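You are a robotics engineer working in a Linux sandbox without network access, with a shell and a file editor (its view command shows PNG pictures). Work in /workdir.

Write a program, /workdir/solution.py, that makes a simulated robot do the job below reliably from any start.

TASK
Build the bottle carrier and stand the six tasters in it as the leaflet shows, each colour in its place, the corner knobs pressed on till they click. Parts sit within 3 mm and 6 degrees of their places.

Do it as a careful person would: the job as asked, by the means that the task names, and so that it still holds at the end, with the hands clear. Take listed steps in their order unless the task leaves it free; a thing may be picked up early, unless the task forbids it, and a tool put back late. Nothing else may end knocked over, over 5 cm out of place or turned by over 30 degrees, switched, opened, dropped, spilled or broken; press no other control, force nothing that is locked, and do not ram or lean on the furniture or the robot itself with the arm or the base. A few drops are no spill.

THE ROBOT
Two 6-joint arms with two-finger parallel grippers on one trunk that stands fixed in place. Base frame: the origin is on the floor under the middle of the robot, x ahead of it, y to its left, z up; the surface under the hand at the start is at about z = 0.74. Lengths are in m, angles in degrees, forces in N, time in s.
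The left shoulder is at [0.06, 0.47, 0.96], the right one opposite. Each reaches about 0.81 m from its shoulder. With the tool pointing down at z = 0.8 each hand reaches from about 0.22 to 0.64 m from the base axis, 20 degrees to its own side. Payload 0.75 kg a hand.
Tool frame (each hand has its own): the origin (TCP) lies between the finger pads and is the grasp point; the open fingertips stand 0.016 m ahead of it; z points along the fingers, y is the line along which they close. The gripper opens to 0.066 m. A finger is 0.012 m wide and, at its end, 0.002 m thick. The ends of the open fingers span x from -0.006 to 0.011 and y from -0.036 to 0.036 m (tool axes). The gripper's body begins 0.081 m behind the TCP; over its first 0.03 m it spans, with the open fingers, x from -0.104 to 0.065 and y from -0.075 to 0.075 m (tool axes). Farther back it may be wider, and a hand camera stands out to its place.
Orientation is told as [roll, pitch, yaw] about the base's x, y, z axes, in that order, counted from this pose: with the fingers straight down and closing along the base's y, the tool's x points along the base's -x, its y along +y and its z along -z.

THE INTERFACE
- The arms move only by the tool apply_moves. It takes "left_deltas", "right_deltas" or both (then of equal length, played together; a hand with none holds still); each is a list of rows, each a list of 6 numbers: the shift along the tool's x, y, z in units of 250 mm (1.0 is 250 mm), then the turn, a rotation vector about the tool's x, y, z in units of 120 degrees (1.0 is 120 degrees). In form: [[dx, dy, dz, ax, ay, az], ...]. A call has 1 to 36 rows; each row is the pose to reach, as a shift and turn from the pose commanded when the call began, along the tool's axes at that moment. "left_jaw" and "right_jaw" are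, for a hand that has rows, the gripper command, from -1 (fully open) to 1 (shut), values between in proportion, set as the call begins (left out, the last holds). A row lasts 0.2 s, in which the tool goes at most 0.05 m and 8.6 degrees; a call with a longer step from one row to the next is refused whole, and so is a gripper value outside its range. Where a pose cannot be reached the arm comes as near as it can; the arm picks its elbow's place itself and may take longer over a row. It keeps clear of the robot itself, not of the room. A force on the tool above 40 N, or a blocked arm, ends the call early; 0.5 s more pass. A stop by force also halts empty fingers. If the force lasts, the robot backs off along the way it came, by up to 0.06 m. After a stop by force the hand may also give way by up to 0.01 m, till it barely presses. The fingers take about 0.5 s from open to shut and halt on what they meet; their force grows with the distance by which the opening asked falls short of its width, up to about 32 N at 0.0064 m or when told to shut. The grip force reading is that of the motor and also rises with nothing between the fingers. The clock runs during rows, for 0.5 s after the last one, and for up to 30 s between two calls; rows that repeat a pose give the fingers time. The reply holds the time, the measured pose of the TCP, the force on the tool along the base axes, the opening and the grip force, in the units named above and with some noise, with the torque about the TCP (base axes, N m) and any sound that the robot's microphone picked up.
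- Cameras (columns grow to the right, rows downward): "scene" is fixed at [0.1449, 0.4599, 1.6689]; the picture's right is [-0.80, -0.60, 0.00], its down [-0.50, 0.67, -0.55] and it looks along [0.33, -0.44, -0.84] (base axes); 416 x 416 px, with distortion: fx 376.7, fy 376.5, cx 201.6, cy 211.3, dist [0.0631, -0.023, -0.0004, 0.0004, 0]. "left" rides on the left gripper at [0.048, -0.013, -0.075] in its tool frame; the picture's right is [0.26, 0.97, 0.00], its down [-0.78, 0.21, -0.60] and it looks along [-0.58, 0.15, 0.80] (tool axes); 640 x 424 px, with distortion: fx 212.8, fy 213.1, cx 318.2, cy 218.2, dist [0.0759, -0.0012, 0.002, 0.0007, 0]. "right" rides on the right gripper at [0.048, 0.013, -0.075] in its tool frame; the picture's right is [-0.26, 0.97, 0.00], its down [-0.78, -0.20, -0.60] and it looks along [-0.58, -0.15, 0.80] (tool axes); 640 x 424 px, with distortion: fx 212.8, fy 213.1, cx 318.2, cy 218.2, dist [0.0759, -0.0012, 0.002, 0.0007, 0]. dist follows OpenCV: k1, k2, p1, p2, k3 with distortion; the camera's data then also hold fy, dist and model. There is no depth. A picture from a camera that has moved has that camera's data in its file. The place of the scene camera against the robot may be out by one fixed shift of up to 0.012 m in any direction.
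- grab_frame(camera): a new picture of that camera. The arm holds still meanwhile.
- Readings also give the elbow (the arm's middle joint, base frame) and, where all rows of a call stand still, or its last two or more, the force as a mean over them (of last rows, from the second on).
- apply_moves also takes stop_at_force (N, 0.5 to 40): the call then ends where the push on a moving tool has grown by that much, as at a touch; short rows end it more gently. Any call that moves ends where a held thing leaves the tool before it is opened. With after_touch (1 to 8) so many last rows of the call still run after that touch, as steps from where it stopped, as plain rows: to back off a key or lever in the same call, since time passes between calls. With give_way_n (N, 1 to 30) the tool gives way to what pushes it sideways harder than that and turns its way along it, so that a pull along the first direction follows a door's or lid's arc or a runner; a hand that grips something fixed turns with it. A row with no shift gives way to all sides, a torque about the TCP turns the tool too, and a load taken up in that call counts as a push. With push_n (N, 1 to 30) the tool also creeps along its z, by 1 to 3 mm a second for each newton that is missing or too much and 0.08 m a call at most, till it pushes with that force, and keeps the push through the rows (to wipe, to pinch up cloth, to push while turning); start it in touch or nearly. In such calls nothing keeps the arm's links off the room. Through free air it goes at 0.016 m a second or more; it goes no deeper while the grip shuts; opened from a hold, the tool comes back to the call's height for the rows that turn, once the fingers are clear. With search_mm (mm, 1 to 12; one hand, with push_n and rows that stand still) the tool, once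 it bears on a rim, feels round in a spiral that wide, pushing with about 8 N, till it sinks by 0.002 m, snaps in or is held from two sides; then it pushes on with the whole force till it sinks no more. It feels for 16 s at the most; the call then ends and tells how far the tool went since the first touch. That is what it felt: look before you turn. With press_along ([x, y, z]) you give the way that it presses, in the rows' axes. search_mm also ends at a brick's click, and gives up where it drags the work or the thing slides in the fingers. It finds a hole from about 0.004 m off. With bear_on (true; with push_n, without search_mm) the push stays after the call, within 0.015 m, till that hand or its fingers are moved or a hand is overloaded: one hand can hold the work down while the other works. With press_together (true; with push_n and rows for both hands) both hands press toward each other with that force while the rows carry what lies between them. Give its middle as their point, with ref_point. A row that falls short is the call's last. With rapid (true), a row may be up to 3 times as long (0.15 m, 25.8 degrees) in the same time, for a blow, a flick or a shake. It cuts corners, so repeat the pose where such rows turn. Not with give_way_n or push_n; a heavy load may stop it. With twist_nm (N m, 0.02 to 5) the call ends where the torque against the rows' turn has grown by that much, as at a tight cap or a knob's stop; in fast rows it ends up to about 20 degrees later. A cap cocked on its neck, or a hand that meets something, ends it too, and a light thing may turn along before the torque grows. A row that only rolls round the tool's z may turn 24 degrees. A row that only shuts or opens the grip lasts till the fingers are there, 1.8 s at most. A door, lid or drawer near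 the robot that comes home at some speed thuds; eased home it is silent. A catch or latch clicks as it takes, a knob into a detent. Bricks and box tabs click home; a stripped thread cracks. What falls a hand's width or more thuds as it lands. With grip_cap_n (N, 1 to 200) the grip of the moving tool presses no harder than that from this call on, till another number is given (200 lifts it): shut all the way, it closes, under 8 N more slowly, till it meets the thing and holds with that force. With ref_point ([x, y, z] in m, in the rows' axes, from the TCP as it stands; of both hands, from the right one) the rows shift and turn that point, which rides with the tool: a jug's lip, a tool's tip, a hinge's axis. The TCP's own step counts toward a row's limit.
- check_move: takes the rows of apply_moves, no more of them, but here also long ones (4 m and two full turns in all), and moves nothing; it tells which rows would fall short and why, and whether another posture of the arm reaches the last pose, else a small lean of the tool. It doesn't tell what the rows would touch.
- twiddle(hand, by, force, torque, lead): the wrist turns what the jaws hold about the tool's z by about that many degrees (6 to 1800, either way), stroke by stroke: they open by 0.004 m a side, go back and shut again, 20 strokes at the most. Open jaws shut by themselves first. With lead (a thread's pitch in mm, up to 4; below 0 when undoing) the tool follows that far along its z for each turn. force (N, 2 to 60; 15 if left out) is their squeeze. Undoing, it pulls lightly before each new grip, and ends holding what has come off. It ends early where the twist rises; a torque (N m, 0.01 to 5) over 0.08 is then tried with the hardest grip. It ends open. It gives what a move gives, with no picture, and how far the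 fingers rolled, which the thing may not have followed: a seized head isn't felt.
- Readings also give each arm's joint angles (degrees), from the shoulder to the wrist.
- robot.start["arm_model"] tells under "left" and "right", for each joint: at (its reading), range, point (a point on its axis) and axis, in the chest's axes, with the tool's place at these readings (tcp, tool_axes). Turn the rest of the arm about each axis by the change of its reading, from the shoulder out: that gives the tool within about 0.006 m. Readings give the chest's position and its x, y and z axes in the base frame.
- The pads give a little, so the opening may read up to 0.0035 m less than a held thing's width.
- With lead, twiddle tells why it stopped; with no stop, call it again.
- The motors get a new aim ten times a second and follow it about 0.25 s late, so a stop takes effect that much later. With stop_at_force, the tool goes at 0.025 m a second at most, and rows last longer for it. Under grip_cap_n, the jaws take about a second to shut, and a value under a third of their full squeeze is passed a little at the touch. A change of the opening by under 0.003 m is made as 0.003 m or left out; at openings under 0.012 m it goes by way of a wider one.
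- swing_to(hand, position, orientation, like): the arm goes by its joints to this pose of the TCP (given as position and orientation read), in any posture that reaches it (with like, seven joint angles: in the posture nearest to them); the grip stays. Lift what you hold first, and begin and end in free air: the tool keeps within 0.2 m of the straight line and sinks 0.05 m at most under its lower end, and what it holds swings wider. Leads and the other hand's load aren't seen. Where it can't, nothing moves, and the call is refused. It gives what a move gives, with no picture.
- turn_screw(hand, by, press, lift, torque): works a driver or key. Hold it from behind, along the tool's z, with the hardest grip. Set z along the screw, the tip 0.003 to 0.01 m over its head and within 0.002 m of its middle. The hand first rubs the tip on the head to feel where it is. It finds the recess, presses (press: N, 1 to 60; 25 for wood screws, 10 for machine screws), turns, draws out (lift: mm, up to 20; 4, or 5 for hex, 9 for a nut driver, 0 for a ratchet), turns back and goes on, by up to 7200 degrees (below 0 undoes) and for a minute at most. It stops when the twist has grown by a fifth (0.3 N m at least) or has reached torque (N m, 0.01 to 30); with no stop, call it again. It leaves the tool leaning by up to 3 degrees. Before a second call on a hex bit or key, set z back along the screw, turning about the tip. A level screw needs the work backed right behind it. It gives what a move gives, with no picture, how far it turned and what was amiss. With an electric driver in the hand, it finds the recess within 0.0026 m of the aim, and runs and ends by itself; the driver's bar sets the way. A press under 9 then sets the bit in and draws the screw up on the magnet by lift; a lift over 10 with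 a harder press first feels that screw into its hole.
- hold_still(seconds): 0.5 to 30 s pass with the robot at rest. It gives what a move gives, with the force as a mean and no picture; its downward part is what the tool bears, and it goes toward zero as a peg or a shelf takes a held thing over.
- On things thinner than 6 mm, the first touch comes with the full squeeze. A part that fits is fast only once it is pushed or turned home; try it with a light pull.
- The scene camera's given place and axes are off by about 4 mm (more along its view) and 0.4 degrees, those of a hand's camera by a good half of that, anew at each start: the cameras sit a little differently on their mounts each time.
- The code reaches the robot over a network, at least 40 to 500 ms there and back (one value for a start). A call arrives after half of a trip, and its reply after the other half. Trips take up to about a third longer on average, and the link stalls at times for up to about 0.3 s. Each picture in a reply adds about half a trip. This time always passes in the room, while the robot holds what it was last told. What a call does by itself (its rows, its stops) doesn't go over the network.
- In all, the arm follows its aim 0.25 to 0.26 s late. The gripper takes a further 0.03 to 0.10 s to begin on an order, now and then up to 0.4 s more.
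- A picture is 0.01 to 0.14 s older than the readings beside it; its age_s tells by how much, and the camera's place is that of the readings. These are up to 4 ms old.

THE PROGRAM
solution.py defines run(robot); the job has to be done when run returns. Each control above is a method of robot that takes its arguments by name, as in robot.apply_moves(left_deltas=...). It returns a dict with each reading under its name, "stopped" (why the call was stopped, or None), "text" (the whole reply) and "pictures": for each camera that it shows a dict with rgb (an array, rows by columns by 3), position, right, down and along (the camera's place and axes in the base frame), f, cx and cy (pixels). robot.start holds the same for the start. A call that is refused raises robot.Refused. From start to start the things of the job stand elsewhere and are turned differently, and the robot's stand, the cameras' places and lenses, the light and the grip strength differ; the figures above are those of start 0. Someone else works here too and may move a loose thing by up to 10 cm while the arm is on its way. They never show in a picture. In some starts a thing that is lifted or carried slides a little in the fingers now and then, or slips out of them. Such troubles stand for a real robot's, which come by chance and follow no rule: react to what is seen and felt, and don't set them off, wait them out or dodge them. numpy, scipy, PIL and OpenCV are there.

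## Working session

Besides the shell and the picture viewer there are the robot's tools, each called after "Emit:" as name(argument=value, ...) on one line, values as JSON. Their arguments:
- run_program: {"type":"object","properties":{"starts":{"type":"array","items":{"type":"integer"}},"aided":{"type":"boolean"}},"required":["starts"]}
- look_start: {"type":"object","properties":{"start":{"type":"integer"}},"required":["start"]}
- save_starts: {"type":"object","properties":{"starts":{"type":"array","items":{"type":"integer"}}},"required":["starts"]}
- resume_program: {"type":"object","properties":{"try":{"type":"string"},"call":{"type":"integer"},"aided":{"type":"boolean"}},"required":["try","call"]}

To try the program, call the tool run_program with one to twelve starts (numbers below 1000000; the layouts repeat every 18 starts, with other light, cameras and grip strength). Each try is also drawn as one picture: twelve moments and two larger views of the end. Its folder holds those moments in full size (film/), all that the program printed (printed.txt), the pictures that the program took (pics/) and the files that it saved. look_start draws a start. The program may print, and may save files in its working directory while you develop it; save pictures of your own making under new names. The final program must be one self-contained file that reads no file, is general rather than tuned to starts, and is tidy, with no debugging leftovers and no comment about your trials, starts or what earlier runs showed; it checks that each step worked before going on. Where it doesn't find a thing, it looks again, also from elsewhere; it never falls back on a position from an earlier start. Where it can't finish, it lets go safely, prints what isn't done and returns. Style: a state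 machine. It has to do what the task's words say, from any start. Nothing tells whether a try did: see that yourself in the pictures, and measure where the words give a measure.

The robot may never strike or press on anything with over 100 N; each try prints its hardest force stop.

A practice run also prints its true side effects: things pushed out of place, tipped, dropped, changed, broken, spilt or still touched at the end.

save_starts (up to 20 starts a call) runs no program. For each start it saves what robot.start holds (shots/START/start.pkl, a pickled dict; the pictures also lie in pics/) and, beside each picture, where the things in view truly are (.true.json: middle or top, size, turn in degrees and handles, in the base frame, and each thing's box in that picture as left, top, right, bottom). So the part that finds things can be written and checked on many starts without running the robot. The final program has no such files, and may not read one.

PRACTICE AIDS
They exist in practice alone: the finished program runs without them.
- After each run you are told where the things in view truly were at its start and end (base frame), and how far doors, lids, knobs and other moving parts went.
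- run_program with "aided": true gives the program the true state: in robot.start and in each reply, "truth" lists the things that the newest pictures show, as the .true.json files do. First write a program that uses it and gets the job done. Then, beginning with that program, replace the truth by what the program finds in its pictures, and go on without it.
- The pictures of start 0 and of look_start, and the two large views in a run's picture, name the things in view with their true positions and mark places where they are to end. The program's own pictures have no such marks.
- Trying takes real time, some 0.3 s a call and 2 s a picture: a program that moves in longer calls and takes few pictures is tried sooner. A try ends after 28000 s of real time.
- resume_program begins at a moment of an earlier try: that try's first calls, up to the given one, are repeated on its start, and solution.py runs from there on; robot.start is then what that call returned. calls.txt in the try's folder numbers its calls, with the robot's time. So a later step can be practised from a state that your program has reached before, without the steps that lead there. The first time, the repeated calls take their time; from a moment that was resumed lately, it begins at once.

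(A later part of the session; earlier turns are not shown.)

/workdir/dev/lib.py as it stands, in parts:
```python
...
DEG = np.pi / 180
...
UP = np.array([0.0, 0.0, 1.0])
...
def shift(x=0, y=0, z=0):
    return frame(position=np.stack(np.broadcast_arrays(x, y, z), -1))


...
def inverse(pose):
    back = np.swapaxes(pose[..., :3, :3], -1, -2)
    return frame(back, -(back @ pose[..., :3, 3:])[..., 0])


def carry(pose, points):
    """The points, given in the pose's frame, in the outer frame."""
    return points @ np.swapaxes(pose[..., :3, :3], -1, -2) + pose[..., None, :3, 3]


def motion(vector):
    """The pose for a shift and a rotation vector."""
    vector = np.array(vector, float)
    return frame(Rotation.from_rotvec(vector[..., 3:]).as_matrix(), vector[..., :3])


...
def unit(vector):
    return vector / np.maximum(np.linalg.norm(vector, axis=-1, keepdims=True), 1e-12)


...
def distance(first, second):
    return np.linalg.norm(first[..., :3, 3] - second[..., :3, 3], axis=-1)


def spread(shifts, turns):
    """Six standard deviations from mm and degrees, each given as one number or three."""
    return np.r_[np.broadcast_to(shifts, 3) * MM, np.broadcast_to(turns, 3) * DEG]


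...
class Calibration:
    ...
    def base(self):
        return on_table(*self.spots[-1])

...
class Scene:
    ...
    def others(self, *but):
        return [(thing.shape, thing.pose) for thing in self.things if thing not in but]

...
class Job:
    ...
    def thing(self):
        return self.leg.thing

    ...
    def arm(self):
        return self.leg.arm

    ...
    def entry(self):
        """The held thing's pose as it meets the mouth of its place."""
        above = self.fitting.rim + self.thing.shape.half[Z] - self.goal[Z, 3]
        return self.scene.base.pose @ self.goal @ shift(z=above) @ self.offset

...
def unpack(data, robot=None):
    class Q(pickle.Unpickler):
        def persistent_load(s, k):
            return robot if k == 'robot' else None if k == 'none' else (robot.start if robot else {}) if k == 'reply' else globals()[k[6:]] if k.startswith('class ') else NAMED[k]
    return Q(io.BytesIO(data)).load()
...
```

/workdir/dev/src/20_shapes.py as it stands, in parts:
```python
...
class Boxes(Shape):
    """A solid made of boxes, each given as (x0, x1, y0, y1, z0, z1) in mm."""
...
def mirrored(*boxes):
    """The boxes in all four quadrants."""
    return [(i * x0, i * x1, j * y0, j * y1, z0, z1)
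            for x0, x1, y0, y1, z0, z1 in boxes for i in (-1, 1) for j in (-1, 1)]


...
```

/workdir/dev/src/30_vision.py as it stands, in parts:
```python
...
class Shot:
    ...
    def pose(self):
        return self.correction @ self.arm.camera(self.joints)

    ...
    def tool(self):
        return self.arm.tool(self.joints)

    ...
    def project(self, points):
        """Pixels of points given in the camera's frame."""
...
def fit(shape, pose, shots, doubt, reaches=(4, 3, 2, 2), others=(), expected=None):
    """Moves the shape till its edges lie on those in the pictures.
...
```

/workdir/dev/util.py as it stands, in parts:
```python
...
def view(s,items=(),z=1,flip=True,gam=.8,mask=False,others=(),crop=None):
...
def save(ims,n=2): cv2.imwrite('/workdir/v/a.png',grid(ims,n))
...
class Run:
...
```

```bash
cd /workdir/dev; cat hook.py x_all.py x_boards.py mk.py build.sh ed.py stat.py said.sh retry.py slides.py; cat util.py
```

```text
import resource, pickle, time, traceback, base64, zlib, io, sys
np.set_printoptions(precision=2, suppress=True, linewidth=200)
LOG = {'shots': [], 'marks': [], 'fits': []}
U = np.array([1e3]*3+[57.296]*3)
NAMED = {k: v for k, v in globals().items() if isinstance(v, (Boxes, Lathe))}
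_picture = Arm.picture
def picture(self):
    s = _picture(self); s.number = len(LOG['shots'])
    LOG['shots'].append((self.side, s.joints, s.opening, self.errors.copy(), self.reply['t']))
    return s
Arm.picture = picture
class Counted:
    def __init__(s, robot, n): s.robot, s.n, s.start, s.Refused = robot, n, robot.start, robot.Refused
    def __getattr__(s, name):
        f = getattr(s.robot, name)
        def g(**k):
            s.n += 1; r = f(**k)
            if name == 'grab_frame': LOG.setdefault('truth', []).append(r.get('truth'))
            return r
        return g
class P(pickle.Pickler):
    def persistent_id(s, o):
        if isinstance(o, Counted): return 'robot'
        if isinstance(o, Shot): return 'none'
        if isinstance(o, dict) and 'pictures' in o: return 'reply'
        if isinstance(o, type) and globals().get(o.__name__) is o: return 'class ' + o.__name__
        for k, v in NAMED.items():
            if v is o: return k
def pack(o):
    b = io.BytesIO(); P(b).dump(o); return b.getvalue()
def unpack(data, robot=None):
    class Q(pickle.Unpickler):
        def persistent_load(s, k):
            return robot if k == 'robot' else None if k == 'none' else (robot.start if robot else {}) if k == 'reply' else globals()[k[6:]] if k.startswith('class ') else NAMED[k]
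    return Q(io.BytesIO(data)).load()
def dump(job=None):
    if job is not None:
        LOG['errors'] = {a.side: a.errors for a in job.arms}; LOG['spots'] = job.calibration.spots
    pickle.dump(LOG, open('log.pkl', 'wb'))
def say(*a): LOG.setdefault('said', []).append(' '.join(map(str, a)))
def traced(name, keep):
    f = globals()[name]
    def g(*a, **k):
        r = f(*a, **k); keep(r, *a, **k); return r
    globals()[name] = g
CHECKPOINT = None
def drive(robot, until=lambda job, state: False, on_trouble=None):
    if CHECKPOINT:
        data = zlib.decompress(base64.b64decode(CHECKPOINT)); R = Counted(robot, 0)
        job, name, R.n = unpack(data, R); state = getattr(job, name)
        job.__dict__.setdefault('watcher', None)
    else:
        R = Counted(robot, 0); job = Job(R); state = job.start
    try:
        while state and not until(job, state.__name__):
            LOG['marks'].append((R.n, state.__name__, len(LOG['shots']), pack((job, state.__name__, R.n))))
            say(f'[{R.n} {state.__name__} {job.thing.name + " " + job.arm.side[0] if job.leg else ""} pic{len(LOG["shots"])}]'); LOG.setdefault('cpu', []).append((state.__name__, time.process_time(), resource.getrusage(0).ru_maxrss // 1024, time.time()))
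            def traced_state(state=state):
                try: return state()
                except Trouble as e: say('TROUBLE', state.__name__, e); raise
                except Exception: say('ERROR', traceback.format_exc()[-700:]); raise
            traced_state.__name__ = state.__name__
            was = state.__name__; state = job.step(traced_state)
            if was == 'finish': break
        if state: LOG['marks'].append((R.n, state.__name__, len(LOG['shots']), pack((job, state.__name__, R.n))))
    except Exception:
        say(traceback.format_exc()); print(traceback.format_exc()[-500:])
    dump(job); open('said.txt', 'w').write('\n'.join(LOG.get('said', [])) + '\n')
    return job
def watch(name):
    f = getattr(Job, name)
    def g(job, *a):
        b0, h0, t0 = job.scene.base.pose, job.in_hand, (job.thing.pose if job.leg else None)
        try: r = f(job, *a)
        except Trouble as e: raise
        d = gap(b0, job.scene.base.pose) if name == 'find_carrier' else gap(h0, job.in_hand) if name == 'find_in_hand' else gap(t0, job.thing.pose)
        say(' ', name, f'pic{len(LOG["shots"])-1} {r.score:.2f} {r.count}', (d * U).round(1)); return r
    setattr(Job, name, g)
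for n in ('find_again',): watch(n)
def keep(name):
    f = getattr(Job, name)
    def g(job, *a):
        r = f(job, *a); LOG[name] = float(r.score); return r
    setattr(Job, name, g)
keep('find_carrier'); keep('find_in_hand')
_observe = Job.observe
def observe(job, *m):
    b0, h0, k = job.scene.base.pose, job.in_hand, len(LOG['shots'])
    r = _observe(job, *m); a = job.leg.arm
    e = gap(job.scene.base.pose @ job.goal @ shift(z=-job.thing.shape.half[Z]), a.tool() @ job.foot) * U
    LOG.setdefault('obs', {})[k] = pack(job)
    say(f'  pic{k} n{a.robot.n}', e.round(1), f'W{job.side_score[0]:.2f}' if job.watcher else '', f"B{LOG['find_carrier']:.2f}", (gap(b0, job.scene.base.pose) * U)[[0, 1, 5]].round(1), f"H{LOG['find_in_hand']:.2f}", (gap(h0, job.in_hand) * U)[[0, 2, 4]].round(1) if r else '', 'F', a.reply[a.side + '_wrist_force'][2], true_of(job) if LOG['truth'][-1] else '')
    return r
Job.observe = observe

def true_of(job):
    T = LOG['truth'][-1]; T = T['things'] if isinstance(T, dict) else T
    p = (job.leg.arm.tool() @ job.in_hand if job.in_hand is not None else job.thing.pose)[:3, 3]
    t = min(T, key=lambda t: np.linalg.norm(p - t['centre']))
    return f"T dz{(t['centre'][2]-p[2])*1e3:.0f} t{t['tilt']}" if np.linalg.norm(p - t['centre']) < .02 else ''
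def save_said(job): dump(job); open('said.txt', 'w').write('\n'.join(LOG.get('said', [])) + '\n')

_listen = Arm.listen
def listen(a, r):
    for l in r.get('text', '').splitlines():
        if l.startswith('heard'): say('  SOUND', l)
    return _listen(a, r)
Arm.listen = listen
_press = Arm.press
def press(a, q, f, p):
    _press(a, q, f, p); say('  press', -f[2], a.reply[a.side + '_wrist_force'], ((a.tool() @ p - a.tool(q) @ p)[:3, 3] * 1e3).round(1))
Arm.press = press
def run(robot):
    drive(robot, lambda job, state: job.troubles > 5)
def run(robot):
    drive(robot, lambda job, state: job.troubles > 5 or state == 'choose' and job.scene.vacant[0].step > 6)
# usage: mk.py file [run start call] : builds solution.py = program + hook (+ checkpoint of that run at that call) + file
import sys,pickle,glob,os,zlib,base64
open('/workdir/dev/_state.py','w').write('\n')
if len(sys.argv)>2:
    d=[d for d in glob.glob('/workdir/runs/*') if int(d.split('/')[-1][:3])==int(sys.argv[2]) and d.endswith('start'+sys.argv[3])][0]
    m=[m for m in pickle.load(open(d+'/log.pkl','rb'))['marks'] if m[0]==int(sys.argv[4]) and (len(sys.argv)<6 or m[1]==sys.argv[5])][-1]; print(d,m[:3])
    open('/workdir/dev/_state.py','w').write('\nCHECKPOINT=%r\n'%base64.b64encode(zlib.compress(m[3])))
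os.system('/workdir/dev/build.sh dev/hook.py dev/_state.py '+sys.argv[1]+'; cd /workdir; cat dev/hook.py >> dev/lib.py; python -m py_compile solution.py')
#!/bin/sh
# usage: build.sh [extra files appended]; always refreshes dev/lib.py (the plain program)
cd /workdir; cat dev/src/*.py > dev/lib.py; cat dev/lib.py "$@" > solution.py
def sub(f, old, new, count=1):
    p='/workdir/dev/src/'+f+('' if f.endswith('.py') else '.py'); s=open(p).read()
    assert old in s, (f, old[:60])
    open(p,'w').write(s.replace(old,new,count))
def between(f, a, b, new):
    p='/workdir/dev/src/'+f+('' if f.endswith('.py') else '.py'); s=open(p).read()
    i=s.index(a); j=s.index(b,i) if b else len(s)
    open(p,'w').write(s[:i]+new+s[j:])
import sys,pickle,glob,collections,re
for d in sorted(glob.glob('/workdir/runs/%03d_*'%int(sys.argv[1]))):
    try: L=pickle.load(open(d+'/log.pkl','rb'))
    except Exception: print(d,'no log'); continue
    c=L['cpu']; T=collections.Counter()
    for a,b in zip(c,c[1:]): T[a[0]]+=b[1]-a[1]
    n=collections.Counter(m[1] for m in L['marks']); S=L['said']
    print(d[14:],'cpu %.0f wall %.0f mem %d'%(c[-1][1],c[-1][3]-c[0][3],c[-1][2]),'picks',n['pick'],'retries',n['inspect']-n['bring'],'snaps',sum('snap' in s for s in S),'thuds',sum('thud' in s for s in S),'last',L['marks'][-1][1],'' if len(sys.argv)<3 else {k:round(v) for k,v in T.most_common(7)})
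    last=''
    for s in S:
        if s.startswith('['): last=s
        if s.startswith(('TROUBLE','ERROR')) or 'SOUND' in s and 'snap' not in s: print('   ',last,s[:110].replace('\n','|'))
#!/bin/sh
# said.sh [run-glob]
cd /workdir; cat $(ls -d runs/${1:-*}* | tail -1)/said.txt | tr -s ' ' | sed 's/\[ /[/g; s/ \]/]/g; s/-0\. /0 /g; s/\. / /g; s/\.\]/]/g' | cut -c1-140
import sys,glob,re,collections
for n in sys.argv[1:]:
  for d in sorted(glob.glob('/workdir/runs/%03d_*'%int(n))):
    try: S=open(d+'/said.txt').read().split('\n')
    except Exception: continue
    out=[];cur=None
    for s in S:
        m=re.match(r'\[(\d+) (\w+) (.*) (\w) pic(\d+)\]',s)
        if m:
            if m[2]=='bring': cur=[''.join(w[0] for w in m[3].split()).upper() if 'bottle' not in m[3] else 'b',m[4],0,0,int(m[1]),0,0]; out.append(cur)
            if m[2]=='dip': cur[2]+=1
            if m[2]=='inspect': cur[3]+=1
            if m[2] in('check','press') and cur and not cur[5]: cur[5]=int(m[1])-cur[4]
    print(d[14:],' '.join(f'{c[0]}{"" if c[1]=="l" else "r"}:{c[2]}'+(f'+{c[3]-c[2]}' if c[3]>c[2] else '') for c in out))
import sys,glob,re
for n in sys.argv[1:]:
  for d in sorted(glob.glob('/workdir/runs/%03d_*'%int(n))):
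    try: S=open(d+'/said.txt').read().split('\n')
    except Exception: continue
    out=[]
    for i,s in enumerate(S[:-3]):
        m=re.match(r'\[(\d+) bring (.*) (\w) pic',s)
        if m:
            o=[x for x in S[i+1:i+4] if x.startswith('  pic')]
            if not o: continue
            t=re.search(r'T dz(-?\d+) t(\d+)',o[0]); h=re.search(r'H[\d.]+ \[(.*?)\]',o[0])
            if h or t and (abs(int(t[1]))>3 or int(t[2])>3): out.append(f"{m[2]}@{m[1]} est[{' '.join(h[1].split()) if h else ''}] {t[0] if t else ''}")
    print(d[14:],'; '.join(out))
import sys,pickle,glob,json,time; sys.path.insert(0,'/workdir/dev')
from lib import *; from plot import *
np.set_printoptions(precision=2,suppress=True,linewidth=200)
U=np.array([1e3]*3+[57.296]*3)
class Fake:
    def __init__(s,r): s.start=r
    def grab_frame(s,camera): return {'pictures':{camera:s.pic}}
def arms(st=0):
    f=Fake(pickle.load(open(f'/workdir/shots/{st}/start.pkl','rb'))); return {h:Arm(f,h) for h in('left','right')}
def shot(arm,r,pic):
    arm.note(r); arm.robot.pic=pic; return arm.picture()
def view(s,items=(),z=1,flip=True,gam=.8,mask=False,others=(),crop=None):
    im=np.ascontiguousarray(s.rgb[...,::-1]); im=(255*(im/255.)**gam).astype(np.uint8)
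    if mask: im[~s.free]=im[~s.free]//2+np.array([0,0,90],np.uint8)
    im=cv2.resize(im,None,fx=z,fy=z,interpolation=cv2.INTER_CUBIC); P=[]
    for k,(shape,pose) in enumerate(items):
        px=s.contour(shape,pose,[o for o in others if o[1] is not pose])[1]; P.append(px)
        for p in px: cv2.circle(im,tuple(np.round(((p+.5)*z-.5)*16).astype(int)),12,[(255,0,0),(255,0,255),(0,160,0),(255,200,0)][k%4],-1,cv2.LINE_AA,4)
    if crop is not None:
        P=np.vstack(P); c=(P.min(0)+P.max(0))/2*z if len(P) else (320*z,212*z); im=cv2.getRectSubPix(im,crop,tuple(map(float,c)))
    return np.ascontiguousarray(im[::-1,::-1]) if flip else im
def save(ims,n=2): cv2.imwrite('/workdir/v/a.png',grid(ims,n))
CAL0={'left':np.r_[np.radians([-0.64,0.17,-0.11,2.21,0.64,-2.31]),np.array([-.76,-1.06,-.45,-1.17,-1.05,-3.96])/1e3,0,0,0],'right':np.r_[np.radians([.29,.11,-.25,-.68,-1.47,.84]),np.array([-5.2,-.3,-1.4,0,.4,2.1])/1e3,0,0,0]}
def classes(s):
    im=np.zeros(s.rgb.shape,np.uint8)+40
    for n,c in dict(table=(200,200,200),dark=(255,0,0),base=(0,110,220),red=(0,0,255),yellow=(0,255,255),green=(0,200,0)).items(): im[s.colours[n]]=c
    im[~s.free]=0
    return np.ascontiguousarray(im[::-1,::-1])
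def rundir(n,st=None):
    ds=sorted(glob.glob('/workdir/runs/*'))
    if n in(None,'-'): n=int(ds[-1].split('/')[-1][:3])
    return [d for d in ds if int(d.split('/')[-1][:3])==int(n) and (st is None or d.endswith(f'start{st}'))][0]
class Run:
    def __init__(s,n=None,st=None,final=True):
        s.d=rundir(n,st); s.log=pickle.load(open(s.d+'/log.pkl','rb')); s.arms=arms(0); s.final=final
        s.files=[f for f in sorted(glob.glob(s.d+'/pics/*.png'),key=lambda f:int(f.split('/')[-1].split('_')[0])) if '/000_' not in f and 'scene' not in f][-len(s.log['shots']):]
        for h,e in s.log.get('errors',{}).items(): s.arms[h].errors=e
        for h in s.arms: s.arms[h].highlights=[np.percentile(cv2.imread(f),90) for f in [f for f in s.files if h in f][:9]] or [205]
    def __len__(s): return len(s.log['shots'])
    def __getitem__(s,i):
        h,q,w,e,t=s.log['shots'][i]; f=s.files[i]; p=json.load(open(f[:-3]+'json')); p['rgb']=np.ascontiguousarray(cv2.imread(f)[...,::-1]); a=s.arms[h]
        if not s.final: a=copy(a); a.errors=e
        a.opening=w; sh=Shot(a,p,q); sh.number=i; return sh
    def of(s,h): return [s[i] for i in range(len(s)) if s.log['shots'][i][0]==h]
def truth(st):
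    o={}
    for f in glob.glob(f'/workdir/shots/{st%18}/pics/*.true.json'):
        for t in json.load(open(f))['things']: o[(t['name'],tuple(t['centre']))]=t
    return list(o.values())
def raw(f,arm):
    p=json.load(open(f[:-3]+'json')); p['rgb']=np.ascontiguousarray(cv2.imread(f)[...,::-1])
    R=Rotation.from_matrix(np.transpose([p['right'],p['down'],p['along']])).as_matrix()
    return Shot(arm,p,arm.backward(frame(R,p['position'])@inverse(arm.seat)))
SURV={st:(15 if st==5 else 16 if st<10 else 17) for st in range(18)}
def world(st):
    W=pickle.load(open(f'/workdir/dev/w{st}.pkl','rb')); A=arms(0)
    for h in A: A[h].errors=W['errors'][h]
    S=Scene(); S.outline=W['outline']; S.base.put(W['base']); S.rack.put(W['rack']); S.tray.put(W['tray'])
    S.things+=[Thing(c+' bottle',p) for c,p in W['bottles']]+[Thing('knob',p) for p in W['knobs']]
    return S,A['left'],A['right']
def topview(S,extra=(),k=900):
    im=np.full((int(.6*k),int(1.05*k),3),255,np.uint8); f=lambda p:np.c_[(.56-p[:,1])*k,(.8-p[:,0])*k].astype(np.int32)
    cv2.polylines(im,[f(S.outline)],True,(150,150,150))
    C=dict(red=(0,0,255),yellow=(0,200,255),green=(0,170,0),knob=(0,0,0),base=(0,100,200))
    for t in S.things: cv2.polylines(im,[cv2.convexHull(f(carry(t.pose,t.shape.skin)))],True,C.get(t.name.split()[0],(160,120,60)))
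    for sh,p in extra: cv2.polylines(im,[cv2.convexHull(f(carry(p,sh.skin)))],True,(255,0,255))
    return im
def job_at(R,call=None,state=None):
    m=[m for m in R.log['marks'] if (call is None or m[0]==call) and (state is None or m[1]==state)][-1]
    return unpack(m[3])[0]
```

```bash
cd /workdir
cd dev; python mk.py dev/x_all.py; cat > t_l.py <<'E'
from util import *
import sys
for n in (33,36,37):
  for d in sorted(glob.glob('/workdir/runs/%03d_*'%n)):
    L=pickle.load(open(d+'/log.pkl','rb')); S=[];G=[]
    for m in L['marks'][3::3]:
        try: j=unpack(m[3])[0]
        except Exception as e: continue
        S.append(j.left.sag_error/DEG); G.append(j.left.lag_error/DEG)
    S=np.array(S);G=np.array(G)
    print(d[14:],'sag0',S[0],'min',S.min(0)[[1,2,4]],'max',S.max(0)[[1,2,4]],'lag0',G[0][[0,1,2,4]],'min',G.min(0)[[0,1,2,4]],'max',G.max(0)[[0,1,2,4]])
E
OMP_NUM_THREADS=1 python t_l.py
```

```text
033_start18 sag0 [-0.    0.06  0.13  0.03 -0.05 -0.  ] min [-0.08  0.01 -0.21] max [0.17 0.33 0.12] lag0 [ 0.05 -0.04 -0.06 -0.12] min [ 0.04 -0.05 -0.11 -0.13] max [0.1  0.07 0.07 0.2 ]
033_start21 sag0 [ 0.02 -0.    0.18  0.01 -0.11  0.  ] min [-0.04  0.01 -0.14] max [0.35 0.24 0.21] lag0 [ 0.07  0.   -0.02 -0.12] min [ 0.02 -0.13 -0.06 -0.12] max [0.11 0.06 0.06 0.12]
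033_start27 sag0 [-0.02  0.01  0.08 -0.05 -0.02  0.03] min [-0.11  0.07 -0.15] max [0.29 0.41 0.12] lag0 [ 0.01 -0.04  0.02 -0.1 ] min [-0.03 -0.08 -0.05 -0.2 ] max [0.09 0.07 0.12 0.08]
033_start28 sag0 [-0.01  0.06  0.04  0.03  0.01  0.01] min [-0.13 -0.14 -0.11] max [0.41 0.32 0.2 ] lag0 [ 0.04 -0.09  0.03 -0.08] min [-0.07 -0.18 -0.01 -0.09] max [0.05 0.07 0.23 0.2 ]
036_start22 sag0 [0.08 0.04 0.13 0.   0.07 0.15] min [-0.04 -0.18 -0.22] max [0.35 0.4  0.15] lag0 [ 0.03 -0.06  0.04  0.03] min [-0.02 -0.07 -0.17 -0.13] max [0.07 0.14 0.17 0.09]
036_start23 sag0 [ 0.06  0.09 -0.01  0.02  0.07 -0.01] min [-0.05 -0.03 -0.23] max [0.36 0.65 0.2 ] lag0 [ 0.04 -0.08 -0.11 -0.14] min [-0.02 -0.13 -0.12 -0.15] max [0.12 0.14 0.15 0.09]
036_start25 sag0 [-0.01  0.05  0.16  0.02 -0.03  0.04] min [-0.09  0.16 -0.2 ] max [0.05 0.41 0.09] lag0 [ 0.06 -0.13 -0.08 -0.07] min [ 0.06 -0.18 -0.08 -0.11] max [0.12 0.04 0.09 0.04]
036_start26 sag0 [-0.01  0.01  0.18  0.05 -0.08  0.02] min [-0.06  0.02 -0.21] max [0.22 0.33 0.09] lag0 [ 0.05 -0.05  0.02 -0.05] min [-0.02 -0.07 -0.09 -0.05] max [0.07 0.03 0.09 0.13]
036_start29 sag0 [ 0.02  0.11  0.06  0.02 -0.   -0.04] min [-0.13  0.03 -0.18] max [0.18 0.66 0.09] lag0 [ 0.03 -0.03 -0.05 -0.04] min [-0.03 -0.11 -0.08 -0.17] max [0.11 0.06 0.13 0.13]
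037_start21 sag0 [ 0.04 -0.01  0.22 -0.03 -0.08  0.02] min [-0.06  0.09 -0.15] max [0.16 0.36 0.12] lag0 [ 0.05 -0.06 -0.03 -0.08] min [ 0.04 -0.06 -0.03 -0.08] max [0.11 0.07 0.07 0.09]
037_start23 sag0 [ 0.02  0.02  0.15  0.04 -0.09 -0.05] min [ 0.    0.1  -0.15] max [0.22 0.45 0.09] lag0 [ 0.05 -0.02 -0.01 -0.11] min [ 0.02 -0.04 -0.01 -0.11] max [0.06 0.05 0.2  0.11]
037_start25 sag0 [0.01 0.07 0.15 0.02 0.04 0.03] min [ 0.04 -0.28 -0.15] max [0.65 0.24 0.21] lag0 [ 0.04 -0.09  0.06  0.01] min [ 0.04 -0.26 -0.15 -0.13] max [0.11 0.03 0.06 0.06]
037_start29 sag0 [0.02 0.11 0.03 0.01 0.11 0.08] min [-0.04 -0.15 -0.06] max [0.24 0.31 0.11] lag0 [ 0.02 -0.09 -0.08 -0.03] min [ 0.02 -0.09 -0.14 -0.16] max [0.07 0.09 0.08 0.04]
```

```bash
cd /workdir/dev; cat obs.py; python retry.py 36 37; ./said.sh 037_start21 | sed -n '1,200p' | grep -n "" | sed -n '60,125p'
```

```text
# obs.py run start pics... : overlays of carrier and held thing (hand view, and side view if any)
from util import *
R=Run(int(sys.argv[1]),int(sys.argv[2]),final=False); ims=[]
for i in map(int,sys.argv[3:]):
    s=R[i]
    if i in R.log.get('obs',{}):
        job=unpack(R.log['obs'][i]); S=job.scene; held=(job.thing.shape,s.tool@job.in_hand)
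        im=view(s,[(BASE,S.base.pose),held],z=1,others=[held]+S.others(S.base,job.thing))
        if getattr(job,'watcher',None):
            cv2.putText(im,str(i),(5,20),0,.7,(0,255,255),2); ims.append(im)
            w=R[i+1]; w.correction=S.base.pose@inverse(S.base.pose@motion(job.side_score[1])); w.screens=[(HAND_BULK,s.tool)]
            im=view(w,[(BASE,S.base.pose),held],z=2,others=[held]+S.others(S.base,job.thing),crop=(640,424))
    else: im=view(s)
    cv2.putText(im,str(i),(5,20),0,.7,(0,255,255),2); ims.append(im)
save(ims,2)
036_start22 EB:1 EB:2 S:1 S:1 S:1 S:1 LD:1 SD:1 SD:1 Kr:1 Kr:1 Kr:1 Kr:3 br:1 br:1 br:0 b:1 br:1 b:1 br:1 br:0 br:1
036_start23 EB:1 EB:1 S:1 S:7 S:2 S:6+1 S:0+1
036_start25 EB:2 EB:1 S:1 S:1+1
036_start26 EB:3 EB:1 S:1 S:1 S:1+1 S:2 LD:1 SD:1 SD:1 Kr:1 Kr:1 Kr:1 Kr:1 br:1 br:1 br:1 br:1 br:1 br:1
036_start29 EB:1 EB:1 S:1 S:3+4 S:1 S:1+2 LD:1 SD:1 SD:1 Kr:1 Kr:1 Kr:1 K:1 br:1 br:1 b:1 br:1 br:1 br:1
037_start21 EB:1 EB:1 S:1 S:2 S:2 S:3 LD:1 SD:1 SD:1
037_start23 EB:1 EB:1 S:1 S:1 S:1 S:1 LD:1 SD:1 SD:1
037_start25 EB:1 EB:6 S:1 S:1+1 S:1 S:1 LD:1 SD:1 SD:1+1
037_start29 EB:1 EB:1 S:1 S:1 S:1 S:2 LD:1 SD:1 SD:1
60:[215 choose slat l pic86]
61:[215 pick slat l pic86]
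62: find_again pic86 0.79 157 [-1 0.4 0.5 -0.7 -0.2 -0.1]
63: find_again pic87 0.85 148 [0.3 0 -0.1 0.4 0.2 -0]
64: find_again pic87 0.82 272 [0 0 -0.2 -0.1 -0.2 -0]
65:[224 bring slat l pic88]
66:[226 inspect slat l pic88]
67: pic88 n228 [22.2 0.1 82.5 -0.3 1 0] W0.89 B0.83 [-0.5 0.8 0.1] H0.89 F -1.1 T dz2 t1
68:[228 aim slat l pic90]
69: pic90 n232 [2.2 2.3 70.6 0.8 -0.9 0.1] W0.88 B0.80 [-0.1 -0.1 -0.1] H0.90 F -2.9 T dz2 t2
70:[232 dip slat l pic92]
71: pic92 n235 [0.8 -0.4 53 -0.6 -3.8 0.2] W0.88 B0.80 [-0.3 -0.3 -0] H0.89 [-0.4 1.8 -4.5] F -0.9 T dz2 t4
72:[235 inspect slat l pic94]
73: pic94 n239 [23.9 1.1 82.2 0 -0.1 -0.1] W0.90 B0.85 [-1 -0.8 0.3] H0.88 F -0.9 T dz1 t1
74:[239 aim slat l pic96]
75: pic96 n242 [2.8 2.8 72.5 0.7 -1.2 0.4] W0.88 B0.83 [0 -0.3 -0.2] H0.88 F -1.0 T dz1 t2
76:[242 dip slat l pic98]
77: pic98 n245 [0 0.2 52.9 -0.6 -1.2 0.2] W0.87 B0.80 [-0.7 -0.8 0.1] H0.82 [0.2 1.3 -1.7] F 0.4 T dz1 t2
78: pic100 n248 [1.1 0.5 39 -0.1 -0.6 0] W0.87 B0.79 [-0.1 0 -0.2] H0.87 F -0.4 T dz1 t1
79:[248 lower slat l pic102]
80: pic102 n252 [-0.2 -0.1 0.2 0.1 0.7 -0] W0.86 B0.74 [0 0.2 0.1] H0.80 F 3.7 T dz2 t1
81:[253 check slat l pic104]
82: find_again pic105 0.83 313 [-0.8 0.2 0 -0.3 0.4 0.3]
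83:[260 choose slat l pic106]
84:[260 pick slat l pic106]
85: find_again pic106 0.74 148 [-0.6 0.2 -0.2 0 -0.3 -0.2]
86: find_again pic107 0.75 148 [0.3 -0.2 0 -0.1 0 -0]
87: find_again pic107 0.76 296 [-0.1 0 -0.3 -0.1 -0.1 0]
88:[268 bring slat l pic108]
89:[270 inspect slat l pic108]
90: pic108 n272 [20 -0.1 50.4 -0.3 3.2 0.7] W0.74 B0.79 [-0.6 0.5 -0.5] H0.79 [0.1 -0.5 3.1] F -1.1 T dz1 t3
91:[272 aim slat l pic110]
92: pic110 n278 [1.6 1.7 39.3 0.6 -0.3 -0.5] W0.77 B0.83 [0.6 -0.3 0.7] H0.86 F -3.2 T dz0 t1
93:[278 dip slat l pic112]
94: pic112 n281 [2 2.4 30.8 0.3 0.4 -0.5] W0.79 B0.86 [-1.1 -0.4 -0.1] H0.88 F 6.5 T dz1 t1
95:[281 inspect slat l pic114]
96: pic114 n285 [21.5 -1.1 52 -0.3 -0.3 0.1] W0.75 B0.73 [0 0.4 -0.1] H0.89 F -0.7 T dz0 t1
97:[285 aim slat l pic116]
98: pic116 n293 [1.4 1.9 40.8 0.9 -0.6 -0.1] W0.76 B0.83 [0.1 0 0.1] H0.85 F -2.0 T dz0 t2
99:[293 dip slat l pic118]
100: pic118 n296 [-0.6 -0.8 22.6 -0.3 0.5 -0.1] W0.78 B0.79 [0.1 -0.4 -0] H0.81 F -1.0 T dz-0 t0
101: pic120 n299 [0.6 0.4 9.8 0 -0.3 0] W0.78 B0.84 [-0.3 0.4 -0.1] H0.80 F 0.0 T dz1 t1
102:[299 lower slat l pic122]
103: pic122 n303 [0.8 0.7 -0.1 0.6 -1.1 0.1] W0.77 B0.80 [0 0.1 -0.1] H0.84 F 2.4 T dz2 t1
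104:[304 check slat l pic124]
105: find_again pic125 0.93 360 [0.2 -0.5 -0.3 -2.2 0 0.1]
106:[311 choose slat l pic126]
107:[311 pick slat l pic126]
108: find_again pic126 0.67 122 [-0.4 -0.4 -0.1 -0.2 0.1 -0.4]
109: find_again pic127 0.78 148 [-0.2 0.2 -0.2 0 -0.1 0.2]
110: find_again pic127 0.74 271 [0.1 0 -0.2 -0.1 0.1 -0]
111:[319 bring slat l pic128]
112:[322 inspect slat l pic128]
113: pic128 n324 [21.3 -0.5 51.1 -0.2 4.1 -0.4] W0.85 B0.83 [-0.2 1.2 0.4] H0.92 [1.4 -2.3 3.9] F -0.6 T dz1 t4
114:[324 aim slat l pic130]
115: pic130 n336 [3.3 2.4 41.7 1 -1.2 0.4] W0.83 B0.79 [0.1 -0.1 -0.3] H0.85 F -1.2 T dz1 t2
116: pic132 n347 [2.9 2.5 42.6 1.3 -0.9 -0.1] W0.83 B0.81 [-0.1 -0.1 0] H0.88 F -0.5 T dz1 t2
117:[347 dip slat l pic134]
118: pic134 n350 [1.9 2.4 31.4 0.5 0.2 -0] W0.85 B0.81 [0 -0.6 -0] H0.85 F 7.2 T dz0 t1
119:[350 inspect slat l pic136]
120: pic136 n354 [21 -2 52.6 -0.1 0 -0.3] W0.85 B0.83 [0.1 0.9 0.2] H0.89 F -1.2 T dz1 t0
121:[354 aim slat l pic138]
122: pic138 n366 [3.5 3.4 44.6 1.1 -1.3 -0] W0.84 B0.79 [0 -0.2 -0] H0.90 F -0.6 T dz1 t2
123:[366 dip slat l pic140]
124: pic140 n369 [2 2.6 30.8 -0.2 0.2 0.1] W0.85 B0.80 [-0.1 -0.5 -0.1] H0.88 F 8.4 T dz1 t0
125:[369 inspect slat l pic142]
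```

```bash
cd /workdir/dev; cat > t_l.py <<'E'
from util import *
R=Run(37,21,final=False)
for a,b in ((90,92),(96,98),(110,112),(116,118),(132,134),(138,140)):
    qa,qb=R.log['shots'][a][1],R.log['shots'][b][1]
    j=unpack(R.log['obs'][a]); arm=j.left
    G=inverse(j.scene.base.pose@j.goal@shift(z=-j.thing.shape.half[Z]))
    f=lambda q:(G@arm.tool(q)@j.foot)[:3,3]*1e3
    q1=qa.copy(); q1[1]=qb[1]
    print(a,(qb-qa)/DEG,f(qa),f(qb),'shoulder only',f(q1), (qa/DEG).round(0))
E
OMP_NUM_THREADS=1 python t_l.py; OMP_NUM_THREADS=1 python obs.py 37 21 132 134
```

```text
90 [ 0.    2.52 -0.05 -0.12 -0.4   0.02] [ 2.27  2.19 70.55] [-0.98 -1.07 50.92] shoulder only [-2.69 -2.09 50.58] [-57.  25.  97.  -2.  56.  40.]
96 [-0.02  2.69 -0.04  0.1  -0.32  0.02] [ 3.02  2.69 72.58] [-1.21 -0.74 51.59] shoulder only [-2.36 -1.82 51.4 ] [-59.  26.  94.   2.  60.  37.]
110 [-0.02  1.1  -0.46  0.14 -0.02 -0.02] [ 1.5   1.53 38.97] [ 1.36  1.75 31.15] shoulder only [-0.28 -0.63 28.82] [-47.  37.  76.  -4.  64.  52.]
116 [-0.05  2.08 -0.1  -0.03 -0.32 -0.05] [ 1.38  1.91 40.87] [-0.4  -1.13 22.46] shoulder only [-2.02 -2.24 21.86] [-47.  36.  77.  -4.  63.  52.]
132 [ 0.01  1.65 -0.36 -0.01 -0.08  0.01] [ 2.88  2.64 42.56] [ 1.85  1.8  31.3 ] shoulder only [-0.21 -0.14 29.55] [-56.  23. 100.  -4.  52.  43.]
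138 [ 0.03  2.   -0.61 -0.08  0.4   0.02] [ 3.36  3.5  44.52] [ 1.69  1.83 31.46] shoulder only [-0.35  0.13 28.73] [-56.  23. 100.  -4.  52.  44.]
```

View /workdir/v/a.png

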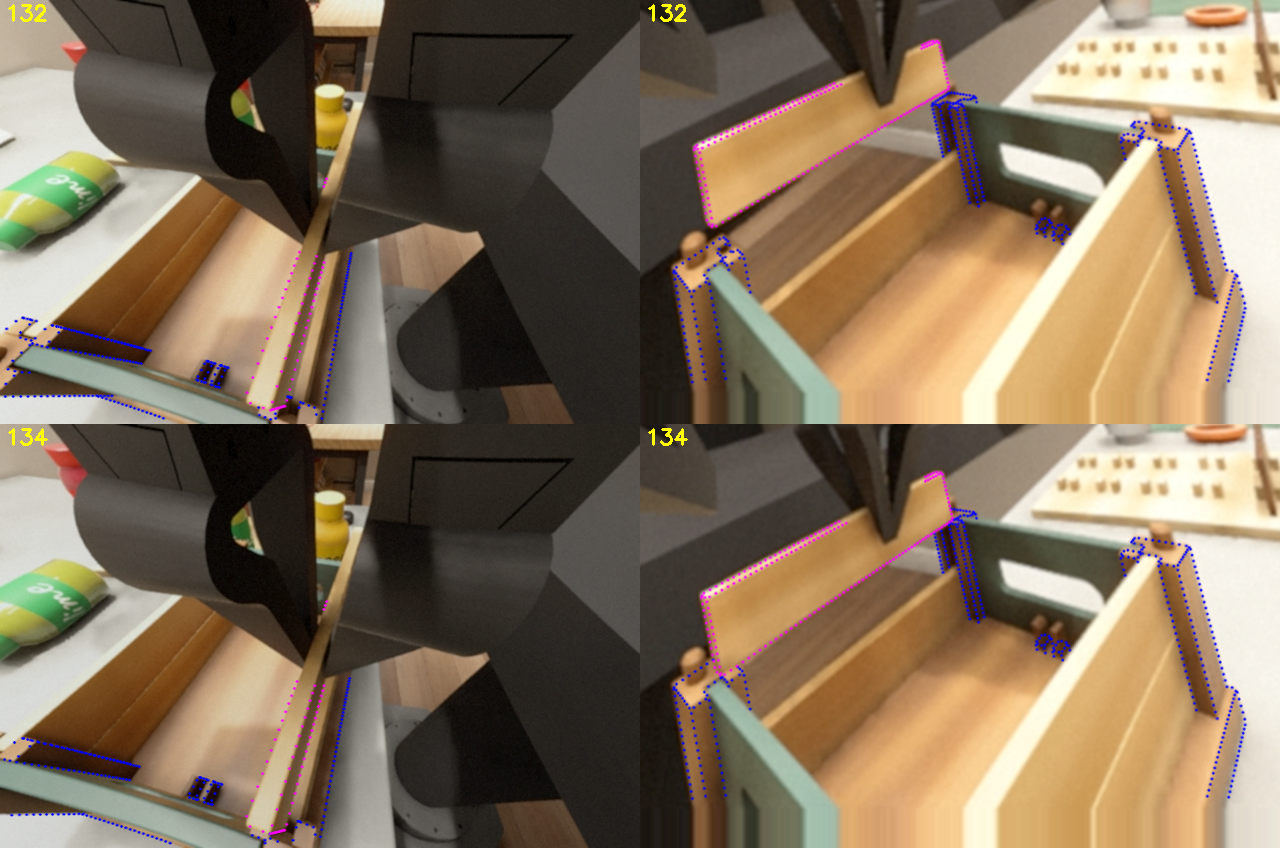

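```bash
cd /workdir/dev; cat > t_l.py <<'E'
from util import *
import collections
A=collections.defaultdict(list)
for n in (33,36,37):
  for d in sorted(glob.glob('/workdir/runs/%03d_*'%n)):
    L=pickle.load(open(d+'/log.pkl','rb')); M=L['marks']
    for m,nx in zip(M,M[1:]):
        if m[1]!='dip': continue
        j=unpack(m[3])[0]; arm=j.arm
        qa=arm.joints; qb=L['shots'][m[2]][1]
        G=inverse(j.entry@shift(z=-j.thing.shape.half[Z]))
        f=lambda q:(G@arm.tool(q)@j.foot)[:3,3]*1e3
        q1=qa.copy(); q1[1]=qb[1]
        A[j.thing.name.split()[-1],nx[1]].append(np.r_[(qb-qa)/DEG,f(qb)-f(q1),f(qb)[2],arm.sag_error[2]/DEG])
for k,v in A.items():
    v=np.array(v); print(k,len(v),'mean',v.mean(0),'sd',v.std(0)[[2,4]])
for k in (('bottle','lower'),('slat','inspect'),('board','inspect')):
    v=np.array(A[k]); print(k,'elbow',np.sort(v[:,2]),'\n pitch',np.sort(v[:,4]))
E
OMP_NUM_THREADS=1 python t_l.py
```

```text
('board', 'lower') 26 mean [ 0.    2.3  -0.03 -0.03 -0.18 -0.03 -0.03 -0.28  0.18 -7.99  0.26] sd [0.27 0.33]
('slat', 'lower') 49 mean [-0.01  2.06 -0.02 -0.01 -0.22 -0.03  0.61 -0.23  0.15 -7.43  0.13] sd [0.27 0.32]
('divider', 'lower') 33 mean [-0.01  2.35  0.01  0.   -0.09 -0.05  0.06  0.03 -0.07 -8.53  0.18] sd [0.16 0.23]
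('knob', 'lower') 28 mean [ 0.    1.36  0.    0.04 -0.24 -0.03  0.57  0.34  0.02 -7.27  0.11] sd [0.39 0.42]
('bottle', 'lower') 38 mean [  0.01   1.91  -0.01   0.03   0.04  -0.06  -0.16  -0.16  -0.01 -10.53   0.28] sd [0.45 0.36]
('bottle', 'recover') 5 mean [-0.    2.38  0.11  0.05 -0.08 -0.04 -0.01  0.35 -0.54 -8.22  0.18] sd [0.1  0.17]
('board', 'inspect') 10 mean [ 0.05  1.47 -0.03 -0.11 -0.03 -0.    0.7   0.19  0.26 -1.86  0.16] sd [0.26 0.38]
('knob', 'inspect') 2 mean [-0.02  0.66 -0.11  0.1  -0.42 -0.15  1.86 -0.15  1.6  -3.28  0.03] sd [0.12 0.09]
('slat', 'inspect') 21 mean [ 0.02  1.82 -0.12 -0.02 -0.14 -0.01  0.84 -0.01  0.67 -3.66  0.2 ] sd [0.19 0.31]
('bottle', 'lower') elbow [-0.83 -0.81 -0.64 -0.63 -0.56 -0.55 -0.53 -0.48 -0.44 -0.41 -0.36 -0.31 -0.23 -0.06 -0.04 -0.03 -0.03  0.01  0.02  0.04  0.05  0.07  0.09  0.13  0.14  0.16  0.16  0.24  0.26  0.28  0.29  0.44  0.45
  0.55  0.61  0.67  0.81  1.09] 
 pitch [-0.91 -0.51 -0.48 -0.43 -0.3  -0.28 -0.27 -0.27 -0.25 -0.21 -0.19 -0.16 -0.15 -0.14 -0.14 -0.13 -0.06  0.    0.04  0.08  0.11  0.14  0.2   0.21  0.22  0.23  0.25  0.3   0.32  0.35  0.36  0.39  0.41
  0.46  0.46  0.51  0.73  0.81]
('slat', 'inspect') elbow [-0.55 -0.5  -0.38 -0.34 -0.32 -0.26 -0.11 -0.11 -0.09 -0.08 -0.07 -0.02 -0.01 -0.01 -0.   -0.    0.    0.01  0.04  0.06  0.12] 
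 pitch [-0.73 -0.64 -0.54 -0.53 -0.42 -0.31 -0.23 -0.2  -0.19 -0.17 -0.14 -0.12 -0.08 -0.07 -0.04  0.02  0.15  0.21  0.32  0.33  0.39]
('board', 'inspect') elbow [-0.51 -0.29 -0.15 -0.14 -0.06 -0.03 -0.01  0.22  0.24  0.43] 
 pitch [-0.61 -0.38 -0.36 -0.17 -0.07  0.03  0.06  0.07  0.28  0.84]
```

```bash
cd /workdir/dev; cat > t_l.py <<'E'
from util import *
import collections
A=collections.defaultdict(list)
for n in (33,36,37):
  for d in sorted(glob.glob('/workdir/runs/%03d_*'%n)):
    L=pickle.load(open(d+'/log.pkl','rb')); M=L['marks']
    for m,nx in zip(M,M[1:]):
        if m[1]!='dip': continue
        j=unpack(m[3])[0]; arm=j.arm
        qa=arm.joints; qb=L['shots'][m[2]][1]
        G=inverse(j.entry@shift(z=-j.thing.shape.half[Z]))
        f=lambda q:(G@arm.tool(q)@j.foot)[:3,3]*1e3
        q1=qa.copy(); q1[1]+=2*DEG
        a,b,c=f(qa),f(qb),f(q1); pred=a+(c-a)*(b[2]-a[2])/(c[2]-a[2]); rim=a+(c-a)*(0-a[2])/(c[2]-a[2])
        out=G[:3,:3]@unit((arm.tool()[:3,3]-arm.shoulder)*[1,1,0]); side=np.cross(UP,out)
        A[j.thing.name.split()[-1],nx[1]].append(np.r_[(b-pred)@out,(b-pred)@side,(c-a)@out/(a[2]-c[2]),rim[:2],b[2],a[2]])
for k,v in A.items():
    v=np.array(v); print(k,len(v),'mean',v.mean(0),'sd',v.std(0))
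print(np.array(A['slat','inspect']).round(1))
E
OMP_NUM_THREADS=1 python t_l.py
```

```text
('board', 'lower') 26 mean [ 0.88 -0.07 -0.27  0.08 -0.   -7.99 12.69] sd [0.71 0.55 0.03 0.31 0.32 1.95 2.78]
('slat', 'lower') 49 mean [ 0.99 -0.13 -0.28 -0.02 -0.03 -7.43 10.86] sd [0.58 0.39 0.02 0.3  0.3  1.32 2.39]
('divider', 'lower') 33 mean [ 0.24 -0.05 -0.28 -0.04 -0.06 -8.53 12.64] sd [0.74 0.49 0.01 0.29 0.37 1.55 2.61]
('knob', 'lower') 28 mean [ 0.9   0.16 -0.24 -0.07  0.01 -7.27  6.28] sd [0.78 0.49 0.03 0.35 0.36 1.21 2.54]
('bottle', 'lower') 38 mean [ -0.21   0.13  -0.25   0.06  -0.05 -10.53   9.3 ] sd [1.21 0.62 0.02 0.55 0.53 2.95 4.09]
('bottle', 'recover') 5 mean [-0.21  0.2  -0.28 -0.42  0.12 -8.22 13.26] sd [1.23 0.42 0.   0.59 0.55 0.41 0.39]
('board', 'inspect') 10 mean [ 0.33  0.02 -0.26  0.01 -0.06 -1.86 12.22] sd [1.38 0.76 0.02 0.21 0.28 2.05 2.81]
('knob', 'inspect') 2 mean [ 1.61 -0.01 -0.21 -0.43  0.07 -3.28  3.02] sd [0.04 0.15 0.01 0.35 0.05 0.32 4.65]
('slat', 'inspect') 21 mean [ 1.13  0.06 -0.27 -0.02  0.06 -3.66 12.4 ] sd [1.02 0.53 0.02 0.32 0.41 3.55 2.86]
[[ 0.8 -0.3 -0.3  0.3  0.5 -5.7  7.9]
 [ 1.2 -1.1 -0.3  0.3  0.6 -4.4  9.8]
 [ 0.9  0.3 -0.3 -0.   0.  -6.4 11. ]
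 [ 0.   0.1 -0.3 -0.3  0.3 -3.9  8.5]
 [ 1.   0.7 -0.3  0.7  0.3  1.7  9.5]
 [ 0.2 -0.7 -0.3  0.4 -0.  -6.4 10.2]
 [ 2.9  0.7 -0.3 -0.5  0.7 -5.8 14.2]
 [ 0.7  0.8 -0.2  0.5 -0.1 -4.8 16.4]
 [ 2.5  0.2 -0.3 -0.2  0.4  0.1 12.7]
 [-0.8  0.1 -0.3  0.1 -0.7 -1.5 11.8]
 [ 1.2  0.9 -0.3 -0.5 -0.5 -5.9 15.2]
 [-1.1  0.3 -0.2  0.1  0.6  1.1 17.6]
 [ 0.8 -1.  -0.2 -0.1 -0.5 -8.3 14.9]
 [ 1.7 -0.  -0.3 -0.4 -0.6  0.  12.2]
 [ 0.4  0.3 -0.3 -0.5 -0.3 -6.3 15.8]
 [ 2.  -0.1 -0.3 -0.1  0.4 -6.1 16.6]
 [ 1.7 -0.5 -0.3 -0.3  0.2 -9.4 10.3]
 [ 2.1  0.2 -0.3 -0.  -0.2  0.9  9. ]
 [ 2.4  0.2 -0.3 -0.1 -0.1  1.  12.3]
 [ 1.8  0.1 -0.3  0.1  0.4  1.2 14.3]
 [ 1.2  0.2 -0.3 -0.  -0.1 -7.9 10.4]]
```

```bash
cd /workdir/dev; cat > t_l.py <<'E'
from util import *
ims=[]
for st,i in ((21,90),(23,90),(25,60),(29,90)):
    R=Run(37,st,final=False); i=min(R.log['obs'],key=lambda k:abs(k-i))
    job=unpack(R.log['obs'][i]); S=job.scene
    w=R[i+1]; w.correction=S.base.pose@inverse(S.base.pose@motion(job.side_score[1]))
    best=[]
    for top in np.arange(16,34,1.):
      for x0 in (66,68,70):
        L=Boxes(mirrored((x0,76.5,2.2,6.6,13.5,top)))
        f=fit(L,S.base.pose,[w],spread(.3,.05),(2,),S.others(S.base,job.thing)); best.append((round(f.score,2),top,x0,f.count))
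    print(sorted(best)[-5:])
    L=Boxes(mirrored((68,76.5,2.2,6.6,13.5,sorted(best)[-1][1])))
    p=max((S.base.pose@shift(s*.072,0,.02) for s in(-1,1)),key=lambda p:distance(p,w.pose))
    px=w.project(carry(inverse(w.pose),p[None,:3,3]))[0]
    im=view(w,[(L,S.base.pose)],z=6,flip=False); ims.append(cv2.getRectSubPix(im,(300,300),tuple(map(float,px*6)))[::-1,::-1])
save(ims,4)
E
OMP_NUM_THREADS=1 python t_l.py
```

```text
[(np.float32(0.6), np.float64(28.0), 68, 63), (np.float32(0.62), np.float64(27.0), 70, 60), (np.float32(0.66), np.float64(26.0), 70, 60), (np.float32(0.69), np.float64(27.0), 68, 58), (np.float32(0.71), np.float64(26.0), 68, 58)]
[(np.float32(0.7), np.float64(30.0), 68, 126), (np.float32(0.72), np.float64(25.0), 68, 106), (np.float32(0.72), np.float64(26.0), 68, 106), (np.float32(0.76), np.float64(27.0), 68, 106), (np.float32(0.76), np.float64(28.0), 68, 116)]
[(np.float32(0.75), np.float64(28.0), 68, 61), (np.float32(0.76), np.float64(21.0), 68, 46), (np.float32(0.76), np.float64(27.0), 70, 56), (np.float32(0.8), np.float64(25.0), 70, 56), (np.float32(0.87), np.float64(27.0), 68, 56)]
[(np.float32(0.68), np.float64(24.0), 68, 62), (np.float32(0.7), np.float64(28.0), 68, 75), (np.float32(0.73), np.float64(27.0), 68, 67), (np.float32(0.74), np.float64(26.0), 68, 69), (np.float32(0.75), np.float64(25.0), 68, 69)]
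```

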